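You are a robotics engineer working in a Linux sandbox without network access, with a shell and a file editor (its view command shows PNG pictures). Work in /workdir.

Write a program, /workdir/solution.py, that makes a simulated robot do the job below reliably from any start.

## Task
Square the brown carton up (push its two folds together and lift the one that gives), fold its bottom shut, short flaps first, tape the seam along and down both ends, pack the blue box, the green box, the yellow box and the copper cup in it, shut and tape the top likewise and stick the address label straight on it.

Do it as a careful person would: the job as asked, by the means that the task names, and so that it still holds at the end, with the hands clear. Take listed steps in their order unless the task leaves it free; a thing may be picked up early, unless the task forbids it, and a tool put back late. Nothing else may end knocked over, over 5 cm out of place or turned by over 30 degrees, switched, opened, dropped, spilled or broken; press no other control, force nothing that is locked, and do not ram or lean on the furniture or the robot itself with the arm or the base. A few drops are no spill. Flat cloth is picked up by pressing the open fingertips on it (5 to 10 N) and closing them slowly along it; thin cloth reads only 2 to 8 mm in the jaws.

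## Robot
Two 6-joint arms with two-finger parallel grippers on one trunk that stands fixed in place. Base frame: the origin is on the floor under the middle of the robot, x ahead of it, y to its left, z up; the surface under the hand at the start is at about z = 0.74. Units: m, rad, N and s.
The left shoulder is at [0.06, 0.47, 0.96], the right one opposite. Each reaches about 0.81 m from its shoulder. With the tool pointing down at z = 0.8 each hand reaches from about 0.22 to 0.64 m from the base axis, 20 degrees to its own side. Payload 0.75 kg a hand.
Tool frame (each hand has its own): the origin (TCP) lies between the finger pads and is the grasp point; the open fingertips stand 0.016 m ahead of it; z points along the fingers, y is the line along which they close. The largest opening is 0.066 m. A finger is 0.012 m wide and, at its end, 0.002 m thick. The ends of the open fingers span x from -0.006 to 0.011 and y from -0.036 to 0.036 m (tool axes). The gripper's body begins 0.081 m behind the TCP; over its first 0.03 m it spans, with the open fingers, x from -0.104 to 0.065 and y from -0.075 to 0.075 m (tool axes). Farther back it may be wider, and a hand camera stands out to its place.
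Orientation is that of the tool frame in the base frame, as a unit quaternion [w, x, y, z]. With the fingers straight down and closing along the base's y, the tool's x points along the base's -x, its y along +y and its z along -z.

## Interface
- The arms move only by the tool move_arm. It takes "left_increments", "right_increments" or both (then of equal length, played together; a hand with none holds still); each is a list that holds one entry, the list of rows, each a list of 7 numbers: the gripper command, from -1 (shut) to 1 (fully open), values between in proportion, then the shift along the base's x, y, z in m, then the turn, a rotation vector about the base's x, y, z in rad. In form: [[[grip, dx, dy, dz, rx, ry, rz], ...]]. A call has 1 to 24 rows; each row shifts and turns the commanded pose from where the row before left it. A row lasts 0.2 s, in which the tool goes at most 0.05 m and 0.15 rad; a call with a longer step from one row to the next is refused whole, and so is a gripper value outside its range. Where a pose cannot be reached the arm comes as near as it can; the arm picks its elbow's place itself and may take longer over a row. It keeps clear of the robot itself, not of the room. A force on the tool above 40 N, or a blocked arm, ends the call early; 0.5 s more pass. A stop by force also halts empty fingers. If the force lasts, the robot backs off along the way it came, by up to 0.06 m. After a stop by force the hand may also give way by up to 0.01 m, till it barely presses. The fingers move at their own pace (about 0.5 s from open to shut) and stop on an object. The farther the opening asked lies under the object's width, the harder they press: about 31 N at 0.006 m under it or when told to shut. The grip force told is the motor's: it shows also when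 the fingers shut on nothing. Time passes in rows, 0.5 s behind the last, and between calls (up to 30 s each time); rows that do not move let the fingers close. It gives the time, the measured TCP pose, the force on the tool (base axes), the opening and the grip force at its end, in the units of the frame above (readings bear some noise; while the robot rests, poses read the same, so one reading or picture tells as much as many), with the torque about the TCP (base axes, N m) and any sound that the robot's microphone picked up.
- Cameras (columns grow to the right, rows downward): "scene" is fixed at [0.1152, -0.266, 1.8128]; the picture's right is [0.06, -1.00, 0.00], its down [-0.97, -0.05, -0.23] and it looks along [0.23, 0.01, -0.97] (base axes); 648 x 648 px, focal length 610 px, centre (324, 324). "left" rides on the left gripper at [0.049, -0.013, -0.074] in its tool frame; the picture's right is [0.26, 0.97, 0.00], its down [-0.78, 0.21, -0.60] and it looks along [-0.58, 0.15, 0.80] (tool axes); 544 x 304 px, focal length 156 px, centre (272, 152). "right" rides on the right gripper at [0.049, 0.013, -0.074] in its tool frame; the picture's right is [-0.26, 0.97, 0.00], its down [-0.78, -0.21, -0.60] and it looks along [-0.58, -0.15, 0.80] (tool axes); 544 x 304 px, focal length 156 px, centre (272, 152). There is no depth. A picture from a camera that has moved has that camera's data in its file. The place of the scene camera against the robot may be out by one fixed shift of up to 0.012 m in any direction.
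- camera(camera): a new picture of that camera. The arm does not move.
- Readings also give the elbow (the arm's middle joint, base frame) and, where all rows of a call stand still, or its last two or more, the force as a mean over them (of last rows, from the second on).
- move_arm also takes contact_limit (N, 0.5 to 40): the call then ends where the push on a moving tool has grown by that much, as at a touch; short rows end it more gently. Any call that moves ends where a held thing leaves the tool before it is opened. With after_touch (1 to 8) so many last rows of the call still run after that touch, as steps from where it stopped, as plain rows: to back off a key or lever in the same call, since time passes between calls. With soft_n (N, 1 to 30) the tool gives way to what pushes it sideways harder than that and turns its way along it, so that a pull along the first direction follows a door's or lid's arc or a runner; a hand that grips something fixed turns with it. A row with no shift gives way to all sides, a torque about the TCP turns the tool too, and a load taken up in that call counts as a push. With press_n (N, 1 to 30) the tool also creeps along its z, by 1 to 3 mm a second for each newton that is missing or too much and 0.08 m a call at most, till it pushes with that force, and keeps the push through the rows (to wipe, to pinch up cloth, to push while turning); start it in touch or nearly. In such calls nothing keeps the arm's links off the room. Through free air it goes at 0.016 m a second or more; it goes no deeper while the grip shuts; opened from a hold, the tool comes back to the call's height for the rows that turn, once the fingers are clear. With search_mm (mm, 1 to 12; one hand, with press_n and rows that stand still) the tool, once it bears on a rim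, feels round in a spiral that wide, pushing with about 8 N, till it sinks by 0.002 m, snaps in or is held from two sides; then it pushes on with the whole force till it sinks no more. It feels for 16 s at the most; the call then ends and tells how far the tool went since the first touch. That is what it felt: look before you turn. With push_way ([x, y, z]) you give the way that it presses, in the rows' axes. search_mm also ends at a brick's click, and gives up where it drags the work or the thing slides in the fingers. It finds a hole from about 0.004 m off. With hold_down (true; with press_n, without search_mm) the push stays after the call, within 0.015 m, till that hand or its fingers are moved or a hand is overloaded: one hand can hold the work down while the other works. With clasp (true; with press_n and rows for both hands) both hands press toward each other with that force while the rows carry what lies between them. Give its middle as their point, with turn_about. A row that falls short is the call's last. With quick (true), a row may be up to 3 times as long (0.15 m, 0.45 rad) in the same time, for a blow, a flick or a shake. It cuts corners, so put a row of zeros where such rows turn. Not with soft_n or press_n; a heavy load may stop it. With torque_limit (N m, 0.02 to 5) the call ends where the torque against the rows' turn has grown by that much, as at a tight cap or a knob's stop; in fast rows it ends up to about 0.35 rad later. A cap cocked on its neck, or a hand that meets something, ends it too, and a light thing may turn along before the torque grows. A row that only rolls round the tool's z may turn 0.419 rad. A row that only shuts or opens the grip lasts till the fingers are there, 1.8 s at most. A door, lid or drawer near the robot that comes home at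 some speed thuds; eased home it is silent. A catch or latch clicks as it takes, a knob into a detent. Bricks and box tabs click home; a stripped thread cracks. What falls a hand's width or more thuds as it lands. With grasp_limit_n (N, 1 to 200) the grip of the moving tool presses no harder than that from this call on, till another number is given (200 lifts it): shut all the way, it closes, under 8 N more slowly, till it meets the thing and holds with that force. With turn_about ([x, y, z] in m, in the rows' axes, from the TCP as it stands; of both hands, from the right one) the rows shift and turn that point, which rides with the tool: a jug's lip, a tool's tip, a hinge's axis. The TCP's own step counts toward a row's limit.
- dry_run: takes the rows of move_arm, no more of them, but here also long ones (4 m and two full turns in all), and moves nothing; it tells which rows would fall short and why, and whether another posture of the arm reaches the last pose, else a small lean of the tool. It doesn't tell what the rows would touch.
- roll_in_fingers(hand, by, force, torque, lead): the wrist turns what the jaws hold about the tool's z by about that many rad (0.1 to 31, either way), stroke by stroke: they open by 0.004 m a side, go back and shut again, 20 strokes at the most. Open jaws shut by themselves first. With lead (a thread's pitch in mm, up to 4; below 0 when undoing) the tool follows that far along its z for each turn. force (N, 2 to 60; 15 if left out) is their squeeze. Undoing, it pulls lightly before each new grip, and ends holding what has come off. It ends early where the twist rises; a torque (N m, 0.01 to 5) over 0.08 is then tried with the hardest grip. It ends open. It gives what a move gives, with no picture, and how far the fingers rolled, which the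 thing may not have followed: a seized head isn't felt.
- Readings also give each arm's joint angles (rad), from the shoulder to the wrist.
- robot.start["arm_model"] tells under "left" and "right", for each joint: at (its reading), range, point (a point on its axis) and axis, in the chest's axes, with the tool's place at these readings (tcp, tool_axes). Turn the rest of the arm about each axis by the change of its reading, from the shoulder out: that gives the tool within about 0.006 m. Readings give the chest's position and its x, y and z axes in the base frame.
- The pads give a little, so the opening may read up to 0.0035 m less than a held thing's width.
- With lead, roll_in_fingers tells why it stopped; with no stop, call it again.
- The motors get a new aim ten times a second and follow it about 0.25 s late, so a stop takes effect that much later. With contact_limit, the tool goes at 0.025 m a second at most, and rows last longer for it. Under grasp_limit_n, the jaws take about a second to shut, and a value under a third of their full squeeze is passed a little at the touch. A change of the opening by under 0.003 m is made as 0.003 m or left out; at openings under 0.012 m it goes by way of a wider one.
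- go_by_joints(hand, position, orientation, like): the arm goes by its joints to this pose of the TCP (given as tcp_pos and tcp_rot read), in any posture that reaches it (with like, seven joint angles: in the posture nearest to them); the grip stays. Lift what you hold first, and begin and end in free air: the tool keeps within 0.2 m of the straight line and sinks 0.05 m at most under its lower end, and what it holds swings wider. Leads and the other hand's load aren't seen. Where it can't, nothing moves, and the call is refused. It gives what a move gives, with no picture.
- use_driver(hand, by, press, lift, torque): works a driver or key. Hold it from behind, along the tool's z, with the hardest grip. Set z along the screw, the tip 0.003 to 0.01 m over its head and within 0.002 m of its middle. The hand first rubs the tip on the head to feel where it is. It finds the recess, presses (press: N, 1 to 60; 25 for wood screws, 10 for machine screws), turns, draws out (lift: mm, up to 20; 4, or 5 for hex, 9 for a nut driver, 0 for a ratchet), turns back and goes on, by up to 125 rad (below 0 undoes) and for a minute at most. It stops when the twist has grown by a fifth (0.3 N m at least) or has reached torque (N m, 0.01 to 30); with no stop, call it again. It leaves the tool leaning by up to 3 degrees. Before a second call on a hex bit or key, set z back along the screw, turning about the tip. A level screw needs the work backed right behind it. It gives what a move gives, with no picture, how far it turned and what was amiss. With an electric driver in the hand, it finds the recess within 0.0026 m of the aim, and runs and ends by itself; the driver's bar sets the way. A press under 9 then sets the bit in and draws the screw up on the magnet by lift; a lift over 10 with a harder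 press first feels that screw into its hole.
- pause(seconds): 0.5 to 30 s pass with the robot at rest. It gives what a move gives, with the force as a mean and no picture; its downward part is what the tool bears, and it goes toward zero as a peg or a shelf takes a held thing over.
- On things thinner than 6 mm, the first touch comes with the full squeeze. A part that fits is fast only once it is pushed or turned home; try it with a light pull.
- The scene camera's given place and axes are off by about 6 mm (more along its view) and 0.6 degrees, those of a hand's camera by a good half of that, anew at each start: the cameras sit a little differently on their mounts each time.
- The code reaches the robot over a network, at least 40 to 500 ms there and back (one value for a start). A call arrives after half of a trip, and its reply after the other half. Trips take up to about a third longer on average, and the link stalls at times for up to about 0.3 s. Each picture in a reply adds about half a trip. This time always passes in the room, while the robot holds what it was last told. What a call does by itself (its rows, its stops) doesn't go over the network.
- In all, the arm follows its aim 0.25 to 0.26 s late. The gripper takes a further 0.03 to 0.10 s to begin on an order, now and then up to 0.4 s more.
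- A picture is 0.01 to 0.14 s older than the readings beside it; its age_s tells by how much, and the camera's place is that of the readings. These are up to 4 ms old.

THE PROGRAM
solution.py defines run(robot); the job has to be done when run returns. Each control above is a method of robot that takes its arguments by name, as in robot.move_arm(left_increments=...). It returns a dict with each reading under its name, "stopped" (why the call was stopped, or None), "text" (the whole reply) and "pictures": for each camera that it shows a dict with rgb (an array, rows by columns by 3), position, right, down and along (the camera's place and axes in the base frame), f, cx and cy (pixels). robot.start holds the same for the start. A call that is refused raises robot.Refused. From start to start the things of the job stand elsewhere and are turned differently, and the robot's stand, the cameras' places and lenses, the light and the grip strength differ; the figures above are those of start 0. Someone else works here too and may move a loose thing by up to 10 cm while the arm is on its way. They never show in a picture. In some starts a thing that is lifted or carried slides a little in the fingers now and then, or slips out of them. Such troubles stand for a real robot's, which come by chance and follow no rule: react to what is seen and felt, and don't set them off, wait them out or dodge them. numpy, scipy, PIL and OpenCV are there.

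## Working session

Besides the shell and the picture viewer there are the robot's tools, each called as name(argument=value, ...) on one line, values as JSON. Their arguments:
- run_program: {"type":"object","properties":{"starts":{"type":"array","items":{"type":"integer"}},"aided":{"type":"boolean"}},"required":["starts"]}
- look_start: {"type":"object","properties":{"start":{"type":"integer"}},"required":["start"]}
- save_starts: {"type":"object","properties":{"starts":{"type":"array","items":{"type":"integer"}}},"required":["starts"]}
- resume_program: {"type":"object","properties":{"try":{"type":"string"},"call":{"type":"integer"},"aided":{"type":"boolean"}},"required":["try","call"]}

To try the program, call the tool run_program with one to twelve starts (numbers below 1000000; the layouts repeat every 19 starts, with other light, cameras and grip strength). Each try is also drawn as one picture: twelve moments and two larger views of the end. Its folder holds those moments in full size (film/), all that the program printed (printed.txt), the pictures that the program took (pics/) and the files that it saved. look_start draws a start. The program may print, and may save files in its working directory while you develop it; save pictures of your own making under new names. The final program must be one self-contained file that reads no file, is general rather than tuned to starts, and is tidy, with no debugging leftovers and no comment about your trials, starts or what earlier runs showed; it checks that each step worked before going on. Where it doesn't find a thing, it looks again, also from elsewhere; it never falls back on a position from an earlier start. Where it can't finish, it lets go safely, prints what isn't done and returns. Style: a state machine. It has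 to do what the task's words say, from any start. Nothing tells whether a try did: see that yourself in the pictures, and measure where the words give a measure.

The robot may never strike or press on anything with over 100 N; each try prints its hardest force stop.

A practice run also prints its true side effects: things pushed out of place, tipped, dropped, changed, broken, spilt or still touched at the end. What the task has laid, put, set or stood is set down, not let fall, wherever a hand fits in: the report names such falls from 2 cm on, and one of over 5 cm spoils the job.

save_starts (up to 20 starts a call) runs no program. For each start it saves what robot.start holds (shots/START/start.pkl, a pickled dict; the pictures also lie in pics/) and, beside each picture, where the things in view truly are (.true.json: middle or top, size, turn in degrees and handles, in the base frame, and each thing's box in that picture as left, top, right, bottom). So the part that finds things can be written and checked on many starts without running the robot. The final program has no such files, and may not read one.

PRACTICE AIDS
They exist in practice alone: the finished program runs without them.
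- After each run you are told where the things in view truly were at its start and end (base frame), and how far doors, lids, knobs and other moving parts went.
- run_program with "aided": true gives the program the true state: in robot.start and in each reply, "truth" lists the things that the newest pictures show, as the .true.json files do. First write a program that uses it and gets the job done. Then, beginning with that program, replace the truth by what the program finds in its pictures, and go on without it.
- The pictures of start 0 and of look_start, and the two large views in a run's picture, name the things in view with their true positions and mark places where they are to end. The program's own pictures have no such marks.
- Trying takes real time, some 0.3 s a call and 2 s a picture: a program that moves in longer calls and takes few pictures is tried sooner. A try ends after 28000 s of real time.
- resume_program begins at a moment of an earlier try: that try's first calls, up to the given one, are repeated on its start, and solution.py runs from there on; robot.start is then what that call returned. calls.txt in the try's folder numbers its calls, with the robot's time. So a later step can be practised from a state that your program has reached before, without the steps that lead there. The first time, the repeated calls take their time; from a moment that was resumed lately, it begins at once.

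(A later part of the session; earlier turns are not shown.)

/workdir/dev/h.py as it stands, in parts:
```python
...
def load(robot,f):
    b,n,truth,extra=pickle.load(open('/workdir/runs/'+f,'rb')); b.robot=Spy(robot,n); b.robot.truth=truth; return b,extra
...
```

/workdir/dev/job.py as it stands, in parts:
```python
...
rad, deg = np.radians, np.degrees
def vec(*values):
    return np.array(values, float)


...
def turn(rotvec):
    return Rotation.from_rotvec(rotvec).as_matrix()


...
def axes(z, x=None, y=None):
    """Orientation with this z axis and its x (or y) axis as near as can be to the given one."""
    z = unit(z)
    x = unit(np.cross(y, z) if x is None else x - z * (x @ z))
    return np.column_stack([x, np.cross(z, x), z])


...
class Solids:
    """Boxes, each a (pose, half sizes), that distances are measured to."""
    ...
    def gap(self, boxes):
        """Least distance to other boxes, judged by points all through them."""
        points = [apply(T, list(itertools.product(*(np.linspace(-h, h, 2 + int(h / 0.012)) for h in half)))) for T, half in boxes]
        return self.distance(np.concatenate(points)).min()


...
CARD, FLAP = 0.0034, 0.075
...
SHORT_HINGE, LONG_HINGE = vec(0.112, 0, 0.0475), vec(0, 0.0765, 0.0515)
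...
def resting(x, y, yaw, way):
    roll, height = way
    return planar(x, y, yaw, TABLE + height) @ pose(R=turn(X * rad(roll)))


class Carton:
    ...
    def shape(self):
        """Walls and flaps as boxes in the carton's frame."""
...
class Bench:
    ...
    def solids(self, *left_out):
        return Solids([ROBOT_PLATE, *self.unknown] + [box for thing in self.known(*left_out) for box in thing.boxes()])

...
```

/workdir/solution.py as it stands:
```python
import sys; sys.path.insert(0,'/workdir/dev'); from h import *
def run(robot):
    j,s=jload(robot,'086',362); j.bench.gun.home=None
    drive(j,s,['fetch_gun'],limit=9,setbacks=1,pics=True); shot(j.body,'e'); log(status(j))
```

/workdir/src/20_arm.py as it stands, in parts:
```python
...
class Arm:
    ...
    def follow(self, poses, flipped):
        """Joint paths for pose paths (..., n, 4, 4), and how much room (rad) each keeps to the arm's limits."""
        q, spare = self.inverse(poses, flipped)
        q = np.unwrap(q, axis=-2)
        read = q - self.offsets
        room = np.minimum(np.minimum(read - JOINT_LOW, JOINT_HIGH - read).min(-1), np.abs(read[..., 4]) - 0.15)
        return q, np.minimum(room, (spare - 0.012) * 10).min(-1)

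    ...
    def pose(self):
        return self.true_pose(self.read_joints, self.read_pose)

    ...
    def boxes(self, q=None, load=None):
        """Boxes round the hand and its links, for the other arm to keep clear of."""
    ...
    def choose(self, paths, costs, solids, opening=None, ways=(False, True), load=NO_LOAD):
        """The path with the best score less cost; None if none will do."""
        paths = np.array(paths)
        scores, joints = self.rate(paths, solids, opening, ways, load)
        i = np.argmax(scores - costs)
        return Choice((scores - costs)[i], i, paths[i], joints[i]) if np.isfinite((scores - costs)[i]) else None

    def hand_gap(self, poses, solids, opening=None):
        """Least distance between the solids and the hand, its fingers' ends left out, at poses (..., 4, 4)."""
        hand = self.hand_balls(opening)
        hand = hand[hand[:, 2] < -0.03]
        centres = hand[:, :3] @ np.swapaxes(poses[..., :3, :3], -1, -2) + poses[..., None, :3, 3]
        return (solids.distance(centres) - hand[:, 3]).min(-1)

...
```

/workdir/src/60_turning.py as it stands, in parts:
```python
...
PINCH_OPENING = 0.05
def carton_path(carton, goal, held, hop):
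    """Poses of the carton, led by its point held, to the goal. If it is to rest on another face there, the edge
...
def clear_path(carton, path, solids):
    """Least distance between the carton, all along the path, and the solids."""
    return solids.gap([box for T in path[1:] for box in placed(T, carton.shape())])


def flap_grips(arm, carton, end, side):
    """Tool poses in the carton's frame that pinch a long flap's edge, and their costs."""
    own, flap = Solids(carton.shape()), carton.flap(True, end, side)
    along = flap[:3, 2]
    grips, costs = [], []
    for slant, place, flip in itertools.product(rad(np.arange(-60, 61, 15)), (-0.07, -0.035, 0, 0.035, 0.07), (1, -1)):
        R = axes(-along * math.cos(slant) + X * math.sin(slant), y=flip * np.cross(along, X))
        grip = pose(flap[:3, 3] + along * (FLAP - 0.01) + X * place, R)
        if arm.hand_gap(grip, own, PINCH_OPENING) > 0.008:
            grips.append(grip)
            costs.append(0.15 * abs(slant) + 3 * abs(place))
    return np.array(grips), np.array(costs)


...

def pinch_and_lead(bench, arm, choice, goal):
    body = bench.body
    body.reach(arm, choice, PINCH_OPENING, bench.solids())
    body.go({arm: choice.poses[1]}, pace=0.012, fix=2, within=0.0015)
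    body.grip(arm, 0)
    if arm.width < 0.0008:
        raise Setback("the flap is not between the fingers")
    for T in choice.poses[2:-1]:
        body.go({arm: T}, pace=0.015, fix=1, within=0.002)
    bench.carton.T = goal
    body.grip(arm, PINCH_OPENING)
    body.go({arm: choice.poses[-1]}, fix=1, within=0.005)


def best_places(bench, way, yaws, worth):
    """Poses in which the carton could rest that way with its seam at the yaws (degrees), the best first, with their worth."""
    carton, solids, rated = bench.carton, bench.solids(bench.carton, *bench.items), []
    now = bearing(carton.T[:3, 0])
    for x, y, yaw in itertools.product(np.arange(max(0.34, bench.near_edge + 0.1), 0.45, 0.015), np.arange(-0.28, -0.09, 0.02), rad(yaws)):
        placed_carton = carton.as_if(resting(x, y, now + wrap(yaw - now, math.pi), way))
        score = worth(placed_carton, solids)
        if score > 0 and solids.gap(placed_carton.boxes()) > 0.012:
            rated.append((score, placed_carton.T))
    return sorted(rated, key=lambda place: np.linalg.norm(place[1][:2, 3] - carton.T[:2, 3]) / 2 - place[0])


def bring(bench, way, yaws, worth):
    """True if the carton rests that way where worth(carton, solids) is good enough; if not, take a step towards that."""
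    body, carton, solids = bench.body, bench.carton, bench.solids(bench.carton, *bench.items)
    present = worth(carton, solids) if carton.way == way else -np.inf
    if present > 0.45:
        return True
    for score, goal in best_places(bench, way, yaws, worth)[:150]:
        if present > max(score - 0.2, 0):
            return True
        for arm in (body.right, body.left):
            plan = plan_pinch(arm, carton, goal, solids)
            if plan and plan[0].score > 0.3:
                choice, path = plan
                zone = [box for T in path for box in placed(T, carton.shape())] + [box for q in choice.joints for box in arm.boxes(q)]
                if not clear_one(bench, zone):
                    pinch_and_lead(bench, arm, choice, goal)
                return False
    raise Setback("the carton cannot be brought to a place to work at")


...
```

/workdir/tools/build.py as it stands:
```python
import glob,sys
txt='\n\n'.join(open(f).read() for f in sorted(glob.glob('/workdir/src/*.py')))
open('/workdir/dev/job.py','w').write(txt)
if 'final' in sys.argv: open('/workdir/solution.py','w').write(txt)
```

```bash
cd /workdir; python3 - <<'EOF'
p='/workdir/src/60_turning.py'; s=open(p).read()
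a=s.index("def flap_grips"); b=s.index("def pinch_and_lead")
s=s[:a]+'''def flap_grips(arm, carton, flap):
    """Tool poses in the carton's frame that pinch the edge of the long flap with this frame, and their costs."""
    own, grips, costs = Solids(carton.shape()), [], []
    for slant, place, flip in itertools.product(rad(np.arange(-60, 61, 15)), (-0.07, -0.035, 0, 0.035, 0.07), (1, -1)):
        grips.append(flap @ pose((place, 0, FLAP - 0.01), axes(-Z * math.cos(slant) + X * math.sin(slant), y=flip * Y)))
        costs.append(0.15 * abs(slant) + 3 * abs(place))
    free = arm.hand_gap(np.array(grips), own, PINCH_OPENING) > 0.008
    return np.array(grips)[free], np.array(costs)[free]


def plan_pinch(arm, carton, goal, solids):
    """How one hand takes a long flap and leads the carton to the goal, and the carton's path; None if it cannot.
    To be stood up, it is taken by its upper flap, which bends outwards under the load."""
    lying, end, plans = carton.way in (ON_FRONT, ON_BACK), carton.upper_end, []
    for side in [int(np.sign(carton.T[2, 1]))] if lying else [1, -1]:
        path = carton_path(carton, goal, LONG_HINGE * vec(0, side, end), 0.01 if lying else 0.002)
        if clear_path(carton, path, solids) > 0.004:
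            flap = carton.flap(True, end, side) @ pose(R=turn(X * end * rad(-12) * lying))
            grips, costs = flap_grips(arm, carton, flap)
            away = pose(flap[:3, 2] * 0.04)
            choice = arm.choose(np.concatenate([[path[0] @ away], path, [goal @ away]])[None] @ grips[:, None], costs, solids, PINCH_OPENING)
            plans += [(choice, path)] if choice else []
    return max(plans, key=lambda plan: plan[0].score, default=None)


'''+s[b:]
s=s.replace('''        score = worth(placed_carton, solids)
        if score > 0 and solids.gap(placed_carton.boxes()) > 0.012:
            rated.append((score, placed_carton.T))''','''        if solids.gap(placed_carton.boxes()) > 0.012:
            rated.append((max(worth(placed_carton, solids), 0), placed_carton.T))''')
s=s.replace("0.45, 0.015), np.arange(-0.28, -0.09, 0.02)","0.48, 0.02), np.arange(-0.28, -0.07, 0.02)")
s=s.replace('''yaws, worth)[:150]:
        if present > max(score - 0.2, 0):
            return True
''','''yaws, worth):
        if present > max(score - 0.2, 0):
            return True
        if carton.way == way and score == 0:
            break
''')
open(p,'w').write(s)
p='/workdir/src/20_arm.py'; s=open(p).read()
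s=s.replace("np.minimum(room, (spare - 0.012) * 10).min(-1)","np.minimum(room, np.minimum(spare - 0.012, 0.45 - spare) * 10).min(-1)")
open(p,'w').write(s)
EOF
python3 tools/build.py; cat > /tmp/t14.py <<'EOF'
import sys; sys.path.insert(0,'/workdir/dev'); from layouts import *
j=off('087',365); w=j.bench; b=w.body; C=w.carton; S=w.solids(C,*w.items)
print(C.flap(True,1,1)[:3,2],(C.flap(True,1,1)@pose(R=turn(X*rad(-12))))[:3,2],(C.flap(True,-1,1)@pose(R=turn(X*rad(12))))[:3,2])
for x0 in(.336,.36,.39):
  C.T[0,3]=x0; print('from',x0)
  for x in(.36,.40,.44):
    def f(y,yaw):
        T=resting(x,y,rad(yaw),BOTTOM_UP)
        if clear_path(C,carton_path(C,T,LONG_HINGE*vec(0,1,1),.01),S)<.004: return 'xx'
        return ''.join((lambda p:'.' if not p else str(max(0,min(9,int(p[0].score*10)))))(plan_pinch(a,C,T,S)) for a in b.arms)
    print(x,' | '.join(' '.join(f(y,yaw) for y in(-.26,-.2,-.14,-.08)) for yaw in(-100,-90,-70,-50)))
EOF
python3 /tmp/t14.py
```

```text
[ 0.   -0.01  1.  ] [0.   0.2  0.98] [ 0.    0.22 -0.98]
from 0.336
0.36 .9 .9 .8 .7 | .9 .8 .7 23 | .9 25 3. 4. | xx xx xx xx
0.4 .8 .8 .6 xx | .8 .6 .3 .. | .0 .. 2. 3. | .5 .. .. 3.
0.44 .6 .3 .. xx | .. .. .. xx | .. .. .. 2. | .1 .. .. 3.
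from 0.36
0.36 .9 .9 .8 .6 | .9 .8 .6 23 | .9 25 3. 4. | xx xx xx xx
0.4 .8 .8 .6 xx | .8 .6 .3 .. | .0 .. 2. 3. | .5 .. .. 3.
0.44 .6 .3 .. xx | .. .. .. xx | .. .. .. 2. | .3 .. .. 3.
from 0.39
0.36 .9 .9 .8 .6 | .9 .8 .6 13 | .9 25 7. 7. | xx xx xx xx
0.4 .8 .8 .6 xx | .8 .6 .. .. | .0 .. 6. 7. | .8 .. .. 6.
0.44 .6 .1 .. xx | .. .. .. xx | .. .. .. 6. | .4 .. .. 6.
```

resume_program(try="086_start0", call=362, aided=true)

```text
start 0: the program ran to its end; ended at 577 s after 144 calls; force stops 0; side effects: spares carton back bottom is still touched; spares carton front bottom is still touched; picture: runs/088_start0/film.png
truly, at the start (base frame, m): brown carton middle [0.371, -0.263, 0.742], turned -81.0 degrees; blue box middle [0.393, 0.156, 0.756], turned 113.0 degrees; brown carton inside top [0.327, -0.271, 0.818], turned -81.0 degrees; green box middle [0.287, -0.033, 0.754], turned 15.0 degrees; yellow box middle [0.393, -0.022, 0.752], turned 109.0 degrees; copper cup middle [0.239, 0.062, 0.761], turned 165.0 degrees; address label middle [0.525, 0.078, 0.815], turned -94.0 degrees; brown carton back wall middle [0.395, -0.411, 0.751], turned to 178.0 degrees (shut 90.0, open 0.0); brown carton back bottom flap middle [0.308, -0.426, 0.751], turned to 0.0 degrees (shut 90.0, open 0.0); brown carton back top flap middle [0.483, -0.396, 0.751], turned to 0.0 degrees (shut 90.0, open 0.0); red tape gun middle [0.397, -0.602, 0.769], turned 6.0 degrees; brown carton front bottom flap middle [0.283, -0.278, 0.742], turned to 0.0 degrees (shut 90.0, open 0.0); label feeder middle [0.551, 0.076, 0.777], turned -94.0 degrees; brown carton front top flap middle [0.458, -0.249, 0.742], turned to 0.0 degrees (shut 90.0, open 0.0);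 brown carton left wall middle [0.365, -0.229, 0.748], turned to 2.0 degrees (shut 90.0, open 0.0); brown carton left bottom flap middle [0.281, -0.243, 0.748], turned to 0.0 degrees (shut 90.0, open 0.0)
truly, at the end (base frame, m): brown carton middle [0.287, -0.249, 0.866], turned -33.0 degrees; blue box middle [0.393, 0.156, 0.756], turned 113.0 degrees; brown carton inside top [0.329, -0.185, 0.911], turned -33.0 degrees; green box middle [0.317, 0.132, 0.754], turned 120.0 degrees; yellow box middle [0.413, 0.034, 0.752], turned 90.0 degrees; copper cup middle [0.239, 0.062, 0.761], turned 165.0 degrees; address label middle [0.525, 0.078, 0.815], turned -94.0 degrees; brown carton left bottom flap middle [0.266, -0.142, 0.913], turned to 90.0 degrees (shut 90.0, open 0.0); brown carton back bottom flap middle [0.346, -0.149, 0.917], turned to 90.1 degrees (shut 90.0, open 0.0); brown carton left wall middle [0.234, -0.122, 0.866], turned to 91.8 degrees (shut 90.0, open 0.0); brown carton front bottom flap middle [0.308, -0.217, 0.917], turned to 90.3 degrees (shut 90.0, open 0.0); brown carton back wall middle [0.367, -0.117, 0.866], turned to 88.2 degrees (shut 90.0, open 0.0); brown carton right bottom flap middle [0.388, -0.224, 0.913], turned to 90.0 degrees (shut 90.0, open 0.0); brown carton left top flap middle [0.234, -0.122, 0.781], turned to 0.0 degrees (shut 90.0, open 0.0); brown carton front top flap middle [0.29, -0.245, 0.778], turned to 6.4 degrees (shut 90.0, open 0.0); brown carton right wall middle [0.421, -0.244, 0.866], turned to 91.8 degrees (shut 90.0, open 0.0)
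truly, parts that move: brown carton back wall turns from 90 (shut) to 0 (open) degrees: 178 at the start, 86.9 to 178 on the way, 88.2 at the end; brown carton back bottom flap turns from 90 (shut) to 0 (open) degrees: 0 at the start, -6.3 to 90.3 on the way, 90.1 at the end; brown carton back top flap turns from 90 (shut) to 0 (open) degrees: 0 at the start, -2.9 to 1.6 on the way, -2.9 at the end; brown carton front bottom flap turns from 90 (shut) to 0 (open) degrees: 0 at the start, -1.2 to 90.3 on the way, 90.3 at the end; brown carton front top flap turns from 90 (shut) to 0 (open) degrees: 0 at the start, -0.8 to 6.4 on the way, 6.4 at the end; brown carton left wall turns from 90 (shut) to 0 (open) degrees: 2 at the start, 2 to 93.1 on the way, 91.8 at the end; brown carton left bottom flap turns from 90 (shut) to 0 (open) degrees: 0 at the start, 0 to 151.9 on the way, 90 at the end; brown carton right bottom flap turns from 90 (shut) to 0 (open) degrees: -0 at the start, -0 to 150.5 on the way, 90 at the end
```

```bash
cd /workdir; cd $(ls -d runs/*|tail -1); pwd; cat log.txt
```

```text
/workdir/runs/088_start0
362 square
    363 seen C(336,-204) y-90 r90 a93/93 s0,0,0,0 l0,0,-1,0 [] err cart(-3,2;0)
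363 fold_short
    364 seen C(336,-204) y-89 r90 a93/93 s0,0,0,0 l0,0,-1,0 [] err cart(-3,2;1)
395 fold_short
    399 seen C(332,-170) y-91 r0 a89/90 s0,0,0,0 l-3,1,-2,3 [] err cart(-3,1;-0)
434 fold_long
    441 seen C(335,-164) y-89 r0 a88/87 s90,90,0,0 l-3,1,-1,1 [lb96 rb97] err cart(-4,1;-0)
465 fold_long
    469 seen C(334,-163) y-38 r0 a88/87 s90,90,0,0 l-2,-1,-1,2 [lb89 rb89] err cart(-3,2;0)
505 END fetch_gun cart(0,25;-5) labe(-0,4;0) tape(-2,2;-0) gree(-1,2;0) yell(-1,4;-0) blue(-1,5;0) copp(-2,3;24) leaf(-0,1;0)
C(334,-163) y-38 r0 a88/92 s90,90,0,0 l90,90,-1,2 [kb90 fb90 lb90 rb90] err cart(0,25;-5)
```

```bash
cd /workdir; wc -l src/*.py dev/h.py dev/v.py; cat src/90_job.py; cat src/65_taping.py
```

```text
    11 src/00_head.py
   126 src/10_geometry.py
   221 src/20_arm.py
   149 src/30_body.py
   214 src/40_things.py
   209 src/45_seeing.py
   184 src/50_bench.py
   119 src/55_items.py
   134 src/58_squaring.py
   146 src/60_turning.py
    68 src/62_flaps.py
   195 src/65_taping.py
    38 src/70_packing.py
    75 src/90_job.py
   107 dev/h.py
    45 dev/v.py
  2041 total
# ---------------------------------------------------------------- the job


class Job:
    """The state machine. Each state looks, does what is still missing and names the next state."""

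    def __init__(self, robot):
        self.body = Body(robot)
        self.bench = Bench(self.body)
        self.hold = 20

    def survey(self):
        self.bench.survey()
        return "square"

    def square(self):
        bench, carton = self.bench, self.bench.carton
        bench.refresh()
        if deg(carton.angle) > 85:
            return "fold_short"
        goal, (fence, lifter) = squaring_place(bench)
        zone = [box for T in slide_path(carton, goal) for box in carton.as_if(T).boxes()]
        zone += carton.as_if(goal, rad(OVERBENT)).boxes() + [box for q in (fence.joints[1:3] if fence else []) for box in self.body.left.boxes(q)]
        if clear_one(bench, zone):
            return "square"
        if goal is not carton.T:
            slide(bench, goal)
        else:
            raise_walls(bench, fence, lifter, self.hold)
        return "square"

    def sealing_worth(self, carton, solids):
        score = least_score(plan_long_flaps(self.body, carton, solids).values())
        return score if score < 0 else min(score, least_score(plan_taping(self.body, carton, solids).values()))

    def folding_worth(self, carton, solids):
        score = least_score(plan_short_flaps(self.body, carton, solids).values())
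        return score if score < 0.5 else min(score, 0.5 + max(self.sealing_worth(carton, solids), 0) / 2)

    def fold_short(self):
        bench, carton = self.bench, self.bench.carton
        bench.refresh()
        if not bring(bench, UPRIGHT if carton.rigid else BOTTOM_UP, (-90, -80, -70, -54, -48, -42), self.folding_worth):
            return "fold_short"
        fold_short_flaps(bench, plan_short_flaps(self.body, carton, bench.solids(carton, *bench.items)))
        return "fold_long"

    def fold_long(self):
        bench, carton = self.bench, self.bench.carton
        bench.refresh()
        if not bring(bench, carton.way, range(-54, -29, 4), self.sealing_worth):
            return "fold_long"
        fold_long_flaps(bench, plan_long_flaps(self.body, carton, bench.solids(carton, *bench.items)))
        return "fetch_gun"

    def fetch_gun(self):
        self.gun_hold = set_swing(self.bench, take_gun(self.bench))
        return "tape"

    def tape(self):
        run_tape(self.bench, self.gun_hold)
        return "return_gun"

    def return_gun(self):
        self.bench.park(self.body.left)
        lay_gun(self.bench)
        return "check_tape"

    def recover(self):
        body = self.body
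        body.rebase(*body.arms)
        for arm in body.arms:
            if np.abs(arm.read_joints - HOME).max() > 0.2:
                arm.load = NO_LOAD
                body.move({arm: moved(arm.aim, Z * 0.06)})
# ---------------------------------------------------------------- taping

GUN_GRIP = pose((-0.092, HANDLE[1], 0), axes(-Z, x=X))
GUN_NOSE = vec(0.1535, 0, -0.029)
GUN_OPENING, BRACE_OPENING = 0.05, 0.03
# The gun swings nose down between the fingers, by this much when it is right for taping.
GUN_SWING = rad(46)
GUN_BALLS = np.array([(x, HANDLE[1], 0, 0.016) for x in (-0.14, -0.11, -0.08, -0.05)]
                     + [(*ROLL + heading(angle) * 0.026, 0.034) for angle in rad(range(0, 360, 45))]
                     + [(0.11, -0.03, 0, 0.03)] + [(*ROLLER + Z * z, 0.015) for z in (-0.015, 0.015)])
# Places of the roller: along the seam, over it, and how far the gun leans the way it goes.
WALL_LEAN, END_LEAN, TAB = -25, 72, 0.04
ON_WALL, ON_TOP = HALF_LENGTH + 0.012, CARD / 2 + 0.012
UP_THE_WALL = [(ON_WALL + 0.015, 0.05, -10), (ON_WALL + 0.006, -TAB, WALL_LEAN), (ON_WALL, -0.008, WALL_LEAN)]
ONTO_THE_TOP = [(ON_WALL + 0.004, 0.03, -18), (0.088, ON_TOP + 0.01, -5)]
ALONG_THE_TOP = [(0.055, ON_TOP, -5), (0.02, ON_TOP, -5), (-0.02, ON_TOP, -5), (-0.06, ON_TOP, -5), (-0.095, ON_TOP, -5)]
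DOWN_THE_WALL = [(-0.11, 0.035, 20), (-ON_WALL - 0.01, 0.028, END_LEAN), (-ON_WALL - 0.012, 0, END_LEAN),
                 (-ON_WALL - 0.007, -0.012, END_LEAN), (-ON_WALL, -TAB, END_LEAN)]
CUT_OFF = [(-ON_WALL - 0.025, -0.035, 45), (-ON_WALL - 0.045, 0.055, 20), (-0.1, 0.08, 0)]


def gun_in_hand(swing):
    return pose(X * 0.01, turn(-Y * swing)) @ np.linalg.inv(GUN_GRIP)


def gun_balls(hold):
    return np.column_stack([apply(hold, GUN_BALLS[:, :3]), GUN_BALLS[:, 3]])


def roller_pose(frame, hold, along, height, lean):
    """The tool pose that has the roller at a place in the seam's frame."""
    R = turn(-Y * rad(lean)) @ axes(-Y, x=-Z)
    return frame @ pose(vec(along, 0, height) - R @ ROLLER, R) @ np.linalg.inv(hold)


def plan_gun(arm, gun, solids):
    """How the hand takes the gun by its handle and raises it, its nose on the table till it hangs."""
    paths, costs = [], []
    for skew, share in itertools.product(rad([0, 5, -5, 10, -10, 15, -15]), (0, 0.3, 0.6)):
        T = swung(gun.T, apply(gun.T, GUN_GRIP[:3, 3]), Z * skew)
        path = [moved(T @ GUN_GRIP, Z * 0.07)]
        for rise in rad([0, 5, 15, 30, 45, 60]):
            tool = swung(T @ GUN_GRIP, apply(T, GUN_NOSE), T[:3, 1] * rise)
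            path.append(swung(tool, tool[:3, 3], -T[:3, 1] * rise * (1 + share)))
        paths.append(path + [moved(path[-1], Z * 0.1 - T[:3, 0] * 0.02)])
        costs.append(2 * abs(skew) + 0.3 * share)
    return arm.choose(paths, np.array(costs), solids, GUN_OPENING, ways=(False,))


def plan_taping(body, carton, solids, lenient=False):
    """The way of the gun, and how the left hand braces the carton from the side while the gun passes."""
    frame, hold, paths, costs = carton.seam_frame, gun_in_hand(GUN_SWING), [], []
    path = [roller_pose(frame, hold, *place) for place in UP_THE_WALL + ONTO_THE_TOP + ALONG_THE_TOP + DOWN_THE_WALL + CUT_OFF]
    taping = body.right.choose([path], 0, solids, 2 * HANDLE_HALF[1], ways=(False,), load=gun_balls(hold))
    if taping is None and not lenient:
        return {body.right: None}
    passing = Solids(box for q in body.right.inverse(np.array(path[7:]), False)[0] for box in body.right.boxes(q, gun_balls(hold)))
    for along, skew, tilt in itertools.product((-0.06, -0.035, -0.01), rad([-45, -55, -65]), rad([55, 68])):
        down = frame @ tips_at(vec(along, 0.06, 0.006), leaning(heading(skew), tilt))
        paths.append([moved(down, Z * 0.04), down])
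        costs.append(0.2 * (tilt - rad(55)) + 2 * abs(along + 0.035))
    return {body.right: taping, body.left: body.left.choose(paths, np.array(costs), solids + passing.boxes, BRACE_OPENING)}


def swing_of(hold):
    return math.atan2(hold[2, 0], hold[0, 0])


def watch_gun(bench, *guesses):
    """How the gun sits in the right hand, as its camera shows."""
    arm, gun, fits = bench.body.right, Gun(), []
    if abs(arm.width - 2 * HANDLE_HALF[1]) > 0.005:
        raise Setback("the tape gun is not between the fingers")
    view = bench.look(arm)
    for guess in guesses:
        gun.T = arm.pose @ guess
        adjust([view], [gun], [pose_knob(gun, "T", arm.pose, (0.008, 0.001, 0.008, 0.03, 0.15, 0.02))], reaches=(16, 8, 4, 3))
        fits.append((view.agreement(gun, [])[0], np.linalg.inv(arm.pose) @ gun.T))
    share, hold = max(fits, key=lambda fit: fit[0])
    if share < 0.4:
        raise Setback("the tape gun is not seen in the hand")
    arm.load = gun_balls(hold)
    return hold


def take_gun(bench):
    body, arm, gun = bench.body, bench.body.right, bench.gun
    for looked in (False, True):
        choice = plan_gun(arm, gun, bench.solids(gun))
        if choice is None:
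            raise Setback("the tape gun is out of reach")
        body.reach(arm, choice, GUN_OPENING, bench.solids())
        if not looked and not bench.locate(gun, bench.look(arm)):
            raise Setback("the tape gun is not where it was")
    body.go({arm: moved(choice.poses[1], Z * 0.035)}, fix=2, within=0.002)
    body.go({arm: choice.poses[1]}, pace=0.012, fix=2, within=0.002)
    body.grip(arm, 0)
    if abs(arm.width - 2 * HANDLE_HALF[1]) > 0.005:
        raise Setback("the tape gun is not between the fingers")
    gun.home, gun.T, arm.load = gun.T if gun.home is None else gun.home, None, gun_balls(gun_in_hand(rad(75)))
    body.go({arm: list(choice.poses[2:])}, pace=0.015)
    return watch_gun(bench, *map(gun_in_hand, rad(range(40, 111, 10))))


def set_swing(bench, hold):
    """Tilt the hand till the gun's weight has turned it between the fingers to the angle for taping."""
    body, arm = bench.body, bench.body.right

    def tilted(tilt):
        return pose((0.4, -0.53, 1.13), leaning(heading(rad(-10)), tilt))

    body.travel(arm, arm.inverse(tilted(rad(20)), False)[0], bench.solids(), gently=True)
    hold, held_by_friction = watch_gun(bench, *map(gun_in_hand, rad(range(40, 111, 10)))), rad(20)
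    for _ in range(6):
        side = np.sign(swing_of(hold) - GUN_SWING)
        if abs(swing_of(hold) - GUN_SWING) < rad(4):
            break
        body.go({arm: tilted(min(SQUARE - GUN_SWING + side * held_by_friction, rad(88)))}, spin=0.05, fix=1, within=0.01)
        hold = watch_gun(bench, *(swung(hold, X * 0.01, Y * side * slip) for slip in rad(range(0, 51, 10))))
        held_by_friction += np.clip(side * (swing_of(hold) - GUN_SWING), 0, rad(10))
    body.go({arm: tilted(SQUARE - swing_of(hold))}, spin=0.05)
    return hold


def lay_gun(bench):
    """Lay the gun back where it was."""
    body, arm, gun = bench.body, bench.body.right, Gun()
    gun.T = bench.gun.home
    choice = plan_gun(arm, gun, bench.solids())
    if choice is None:
        raise Setback("the tape gun's place is out of reach")
    body.travel(arm, choice.joints[-1], bench.solids(), gently=True)
    for T in choice.poses[:0:-1]:
        body.move({arm: T}, pace=0.012, fix=1, within=0.004)
    bench.gun.T, arm.load = gun.T, NO_LOAD
    body.grip(arm, GUN_OPENING)
    body.go({arm: choice.poses[0]}, fix=1, within=0.005)


def run_tape(bench, hold):
    """With the left hand on the shut flaps, lay one strip: up one end wall, along the seam and down the other."""
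    body, carton = bench.body, bench.carton
    left, right = body.arms
    bench.glance()
    frame, brace = carton.seam_frame, plan_taping(body, carton, bench.solids(carton), lenient=True)[left]
    if brace is None:
        raise Setback("the left hand cannot brace the carton")
    along = frame[:3, 0]

    def at(*places):
        return [roller_pose(frame, hold, *place) for place in places]

    def roll(way, force, places):
        body.heard.clear()
        for i, T in enumerate(at(*places)):
            if not body.press(right, way, force, [T], wait=2 if i else 8, hold_down=True):
                raise Setback("the tape gun met something")
        if "rip" not in body.heard:
            raise Setback("the tape does not run")

    body.travel(right, right.inverse(at(UP_THE_WALL[0])[0], False)[0], bench.solids(), gently=True)
    hold = watch_gun(bench, hold)
    for preload in rad([11, 14, 17]):
        low, high = (swung(T, T[:3, 3], frame[:3, 1] * preload) for T in at((ON_WALL, *UP_THE_WALL[1][1:]), UP_THE_WALL[2]))
        body.go({right: at(UP_THE_WALL[1])}, pace=0.01, fix=2, within=0.002)
        body.heard.clear()
        body.go({right: [low, high]}, pace=0.004, spin=0.04)
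        body.go({right: at(UP_THE_WALL[2])}, spin=0.04)
        if "rip" in body.heard:
            break
    else:
        raise Setback("the tape does not take")
    body.go({right: at(ONTO_THE_TOP[0])}, pace=0.005, spin=0.05)
    hold = watch_gun(bench, hold)
    body.go({right: at(ONTO_THE_TOP[1])}, pace=0.005, spin=0.05, fix=2, within=0.002)
    roll(-Z, 10, ALONG_THE_TOP[:2])
    body.go({left: moved(left.aim, Z * 0.05)}, pace=0.01)
    left.opening = BRACE_OPENING
    body.go({left: brace.poses[0]}, fix=1, within=0.003)
    body.go({left: brace.poses[1]}, pace=0.01, fix=2, within=0.002)
    body.press(left, -Z, 12, wait=10, hold_down=True)
    hold = watch_gun(bench, hold)
    roll(-Z, 10, ALONG_THE_TOP[2:])
    body.go({right: moved(right.aim, Z * 0.025)}, pace=0.008)
    body.go({right: at(*DOWN_THE_WALL[:2])}, pace=0.006, spin=0.05, fix=1, within=0.003)
    hold = watch_gun(bench, hold)
    for T in at(*DOWN_THE_WALL[2:4]):
        body.go({right: T}, pace=0.006, fix=2, within=0.002)
    roll(along, 8, DOWN_THE_WALL[4:])
    body.heard.clear()
    body.go({right: at(*CUT_OFF[:2])}, pace=0.006, spin=0.05)
    if "snap" not in body.heard:
        raise Setback("the tape is not cut")
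    body.go({left: moved(left.aim, Z * 0.05)}, pace=0.01)
    body.go({right: at(CUT_OFF[2])}, spin=0.06)
```

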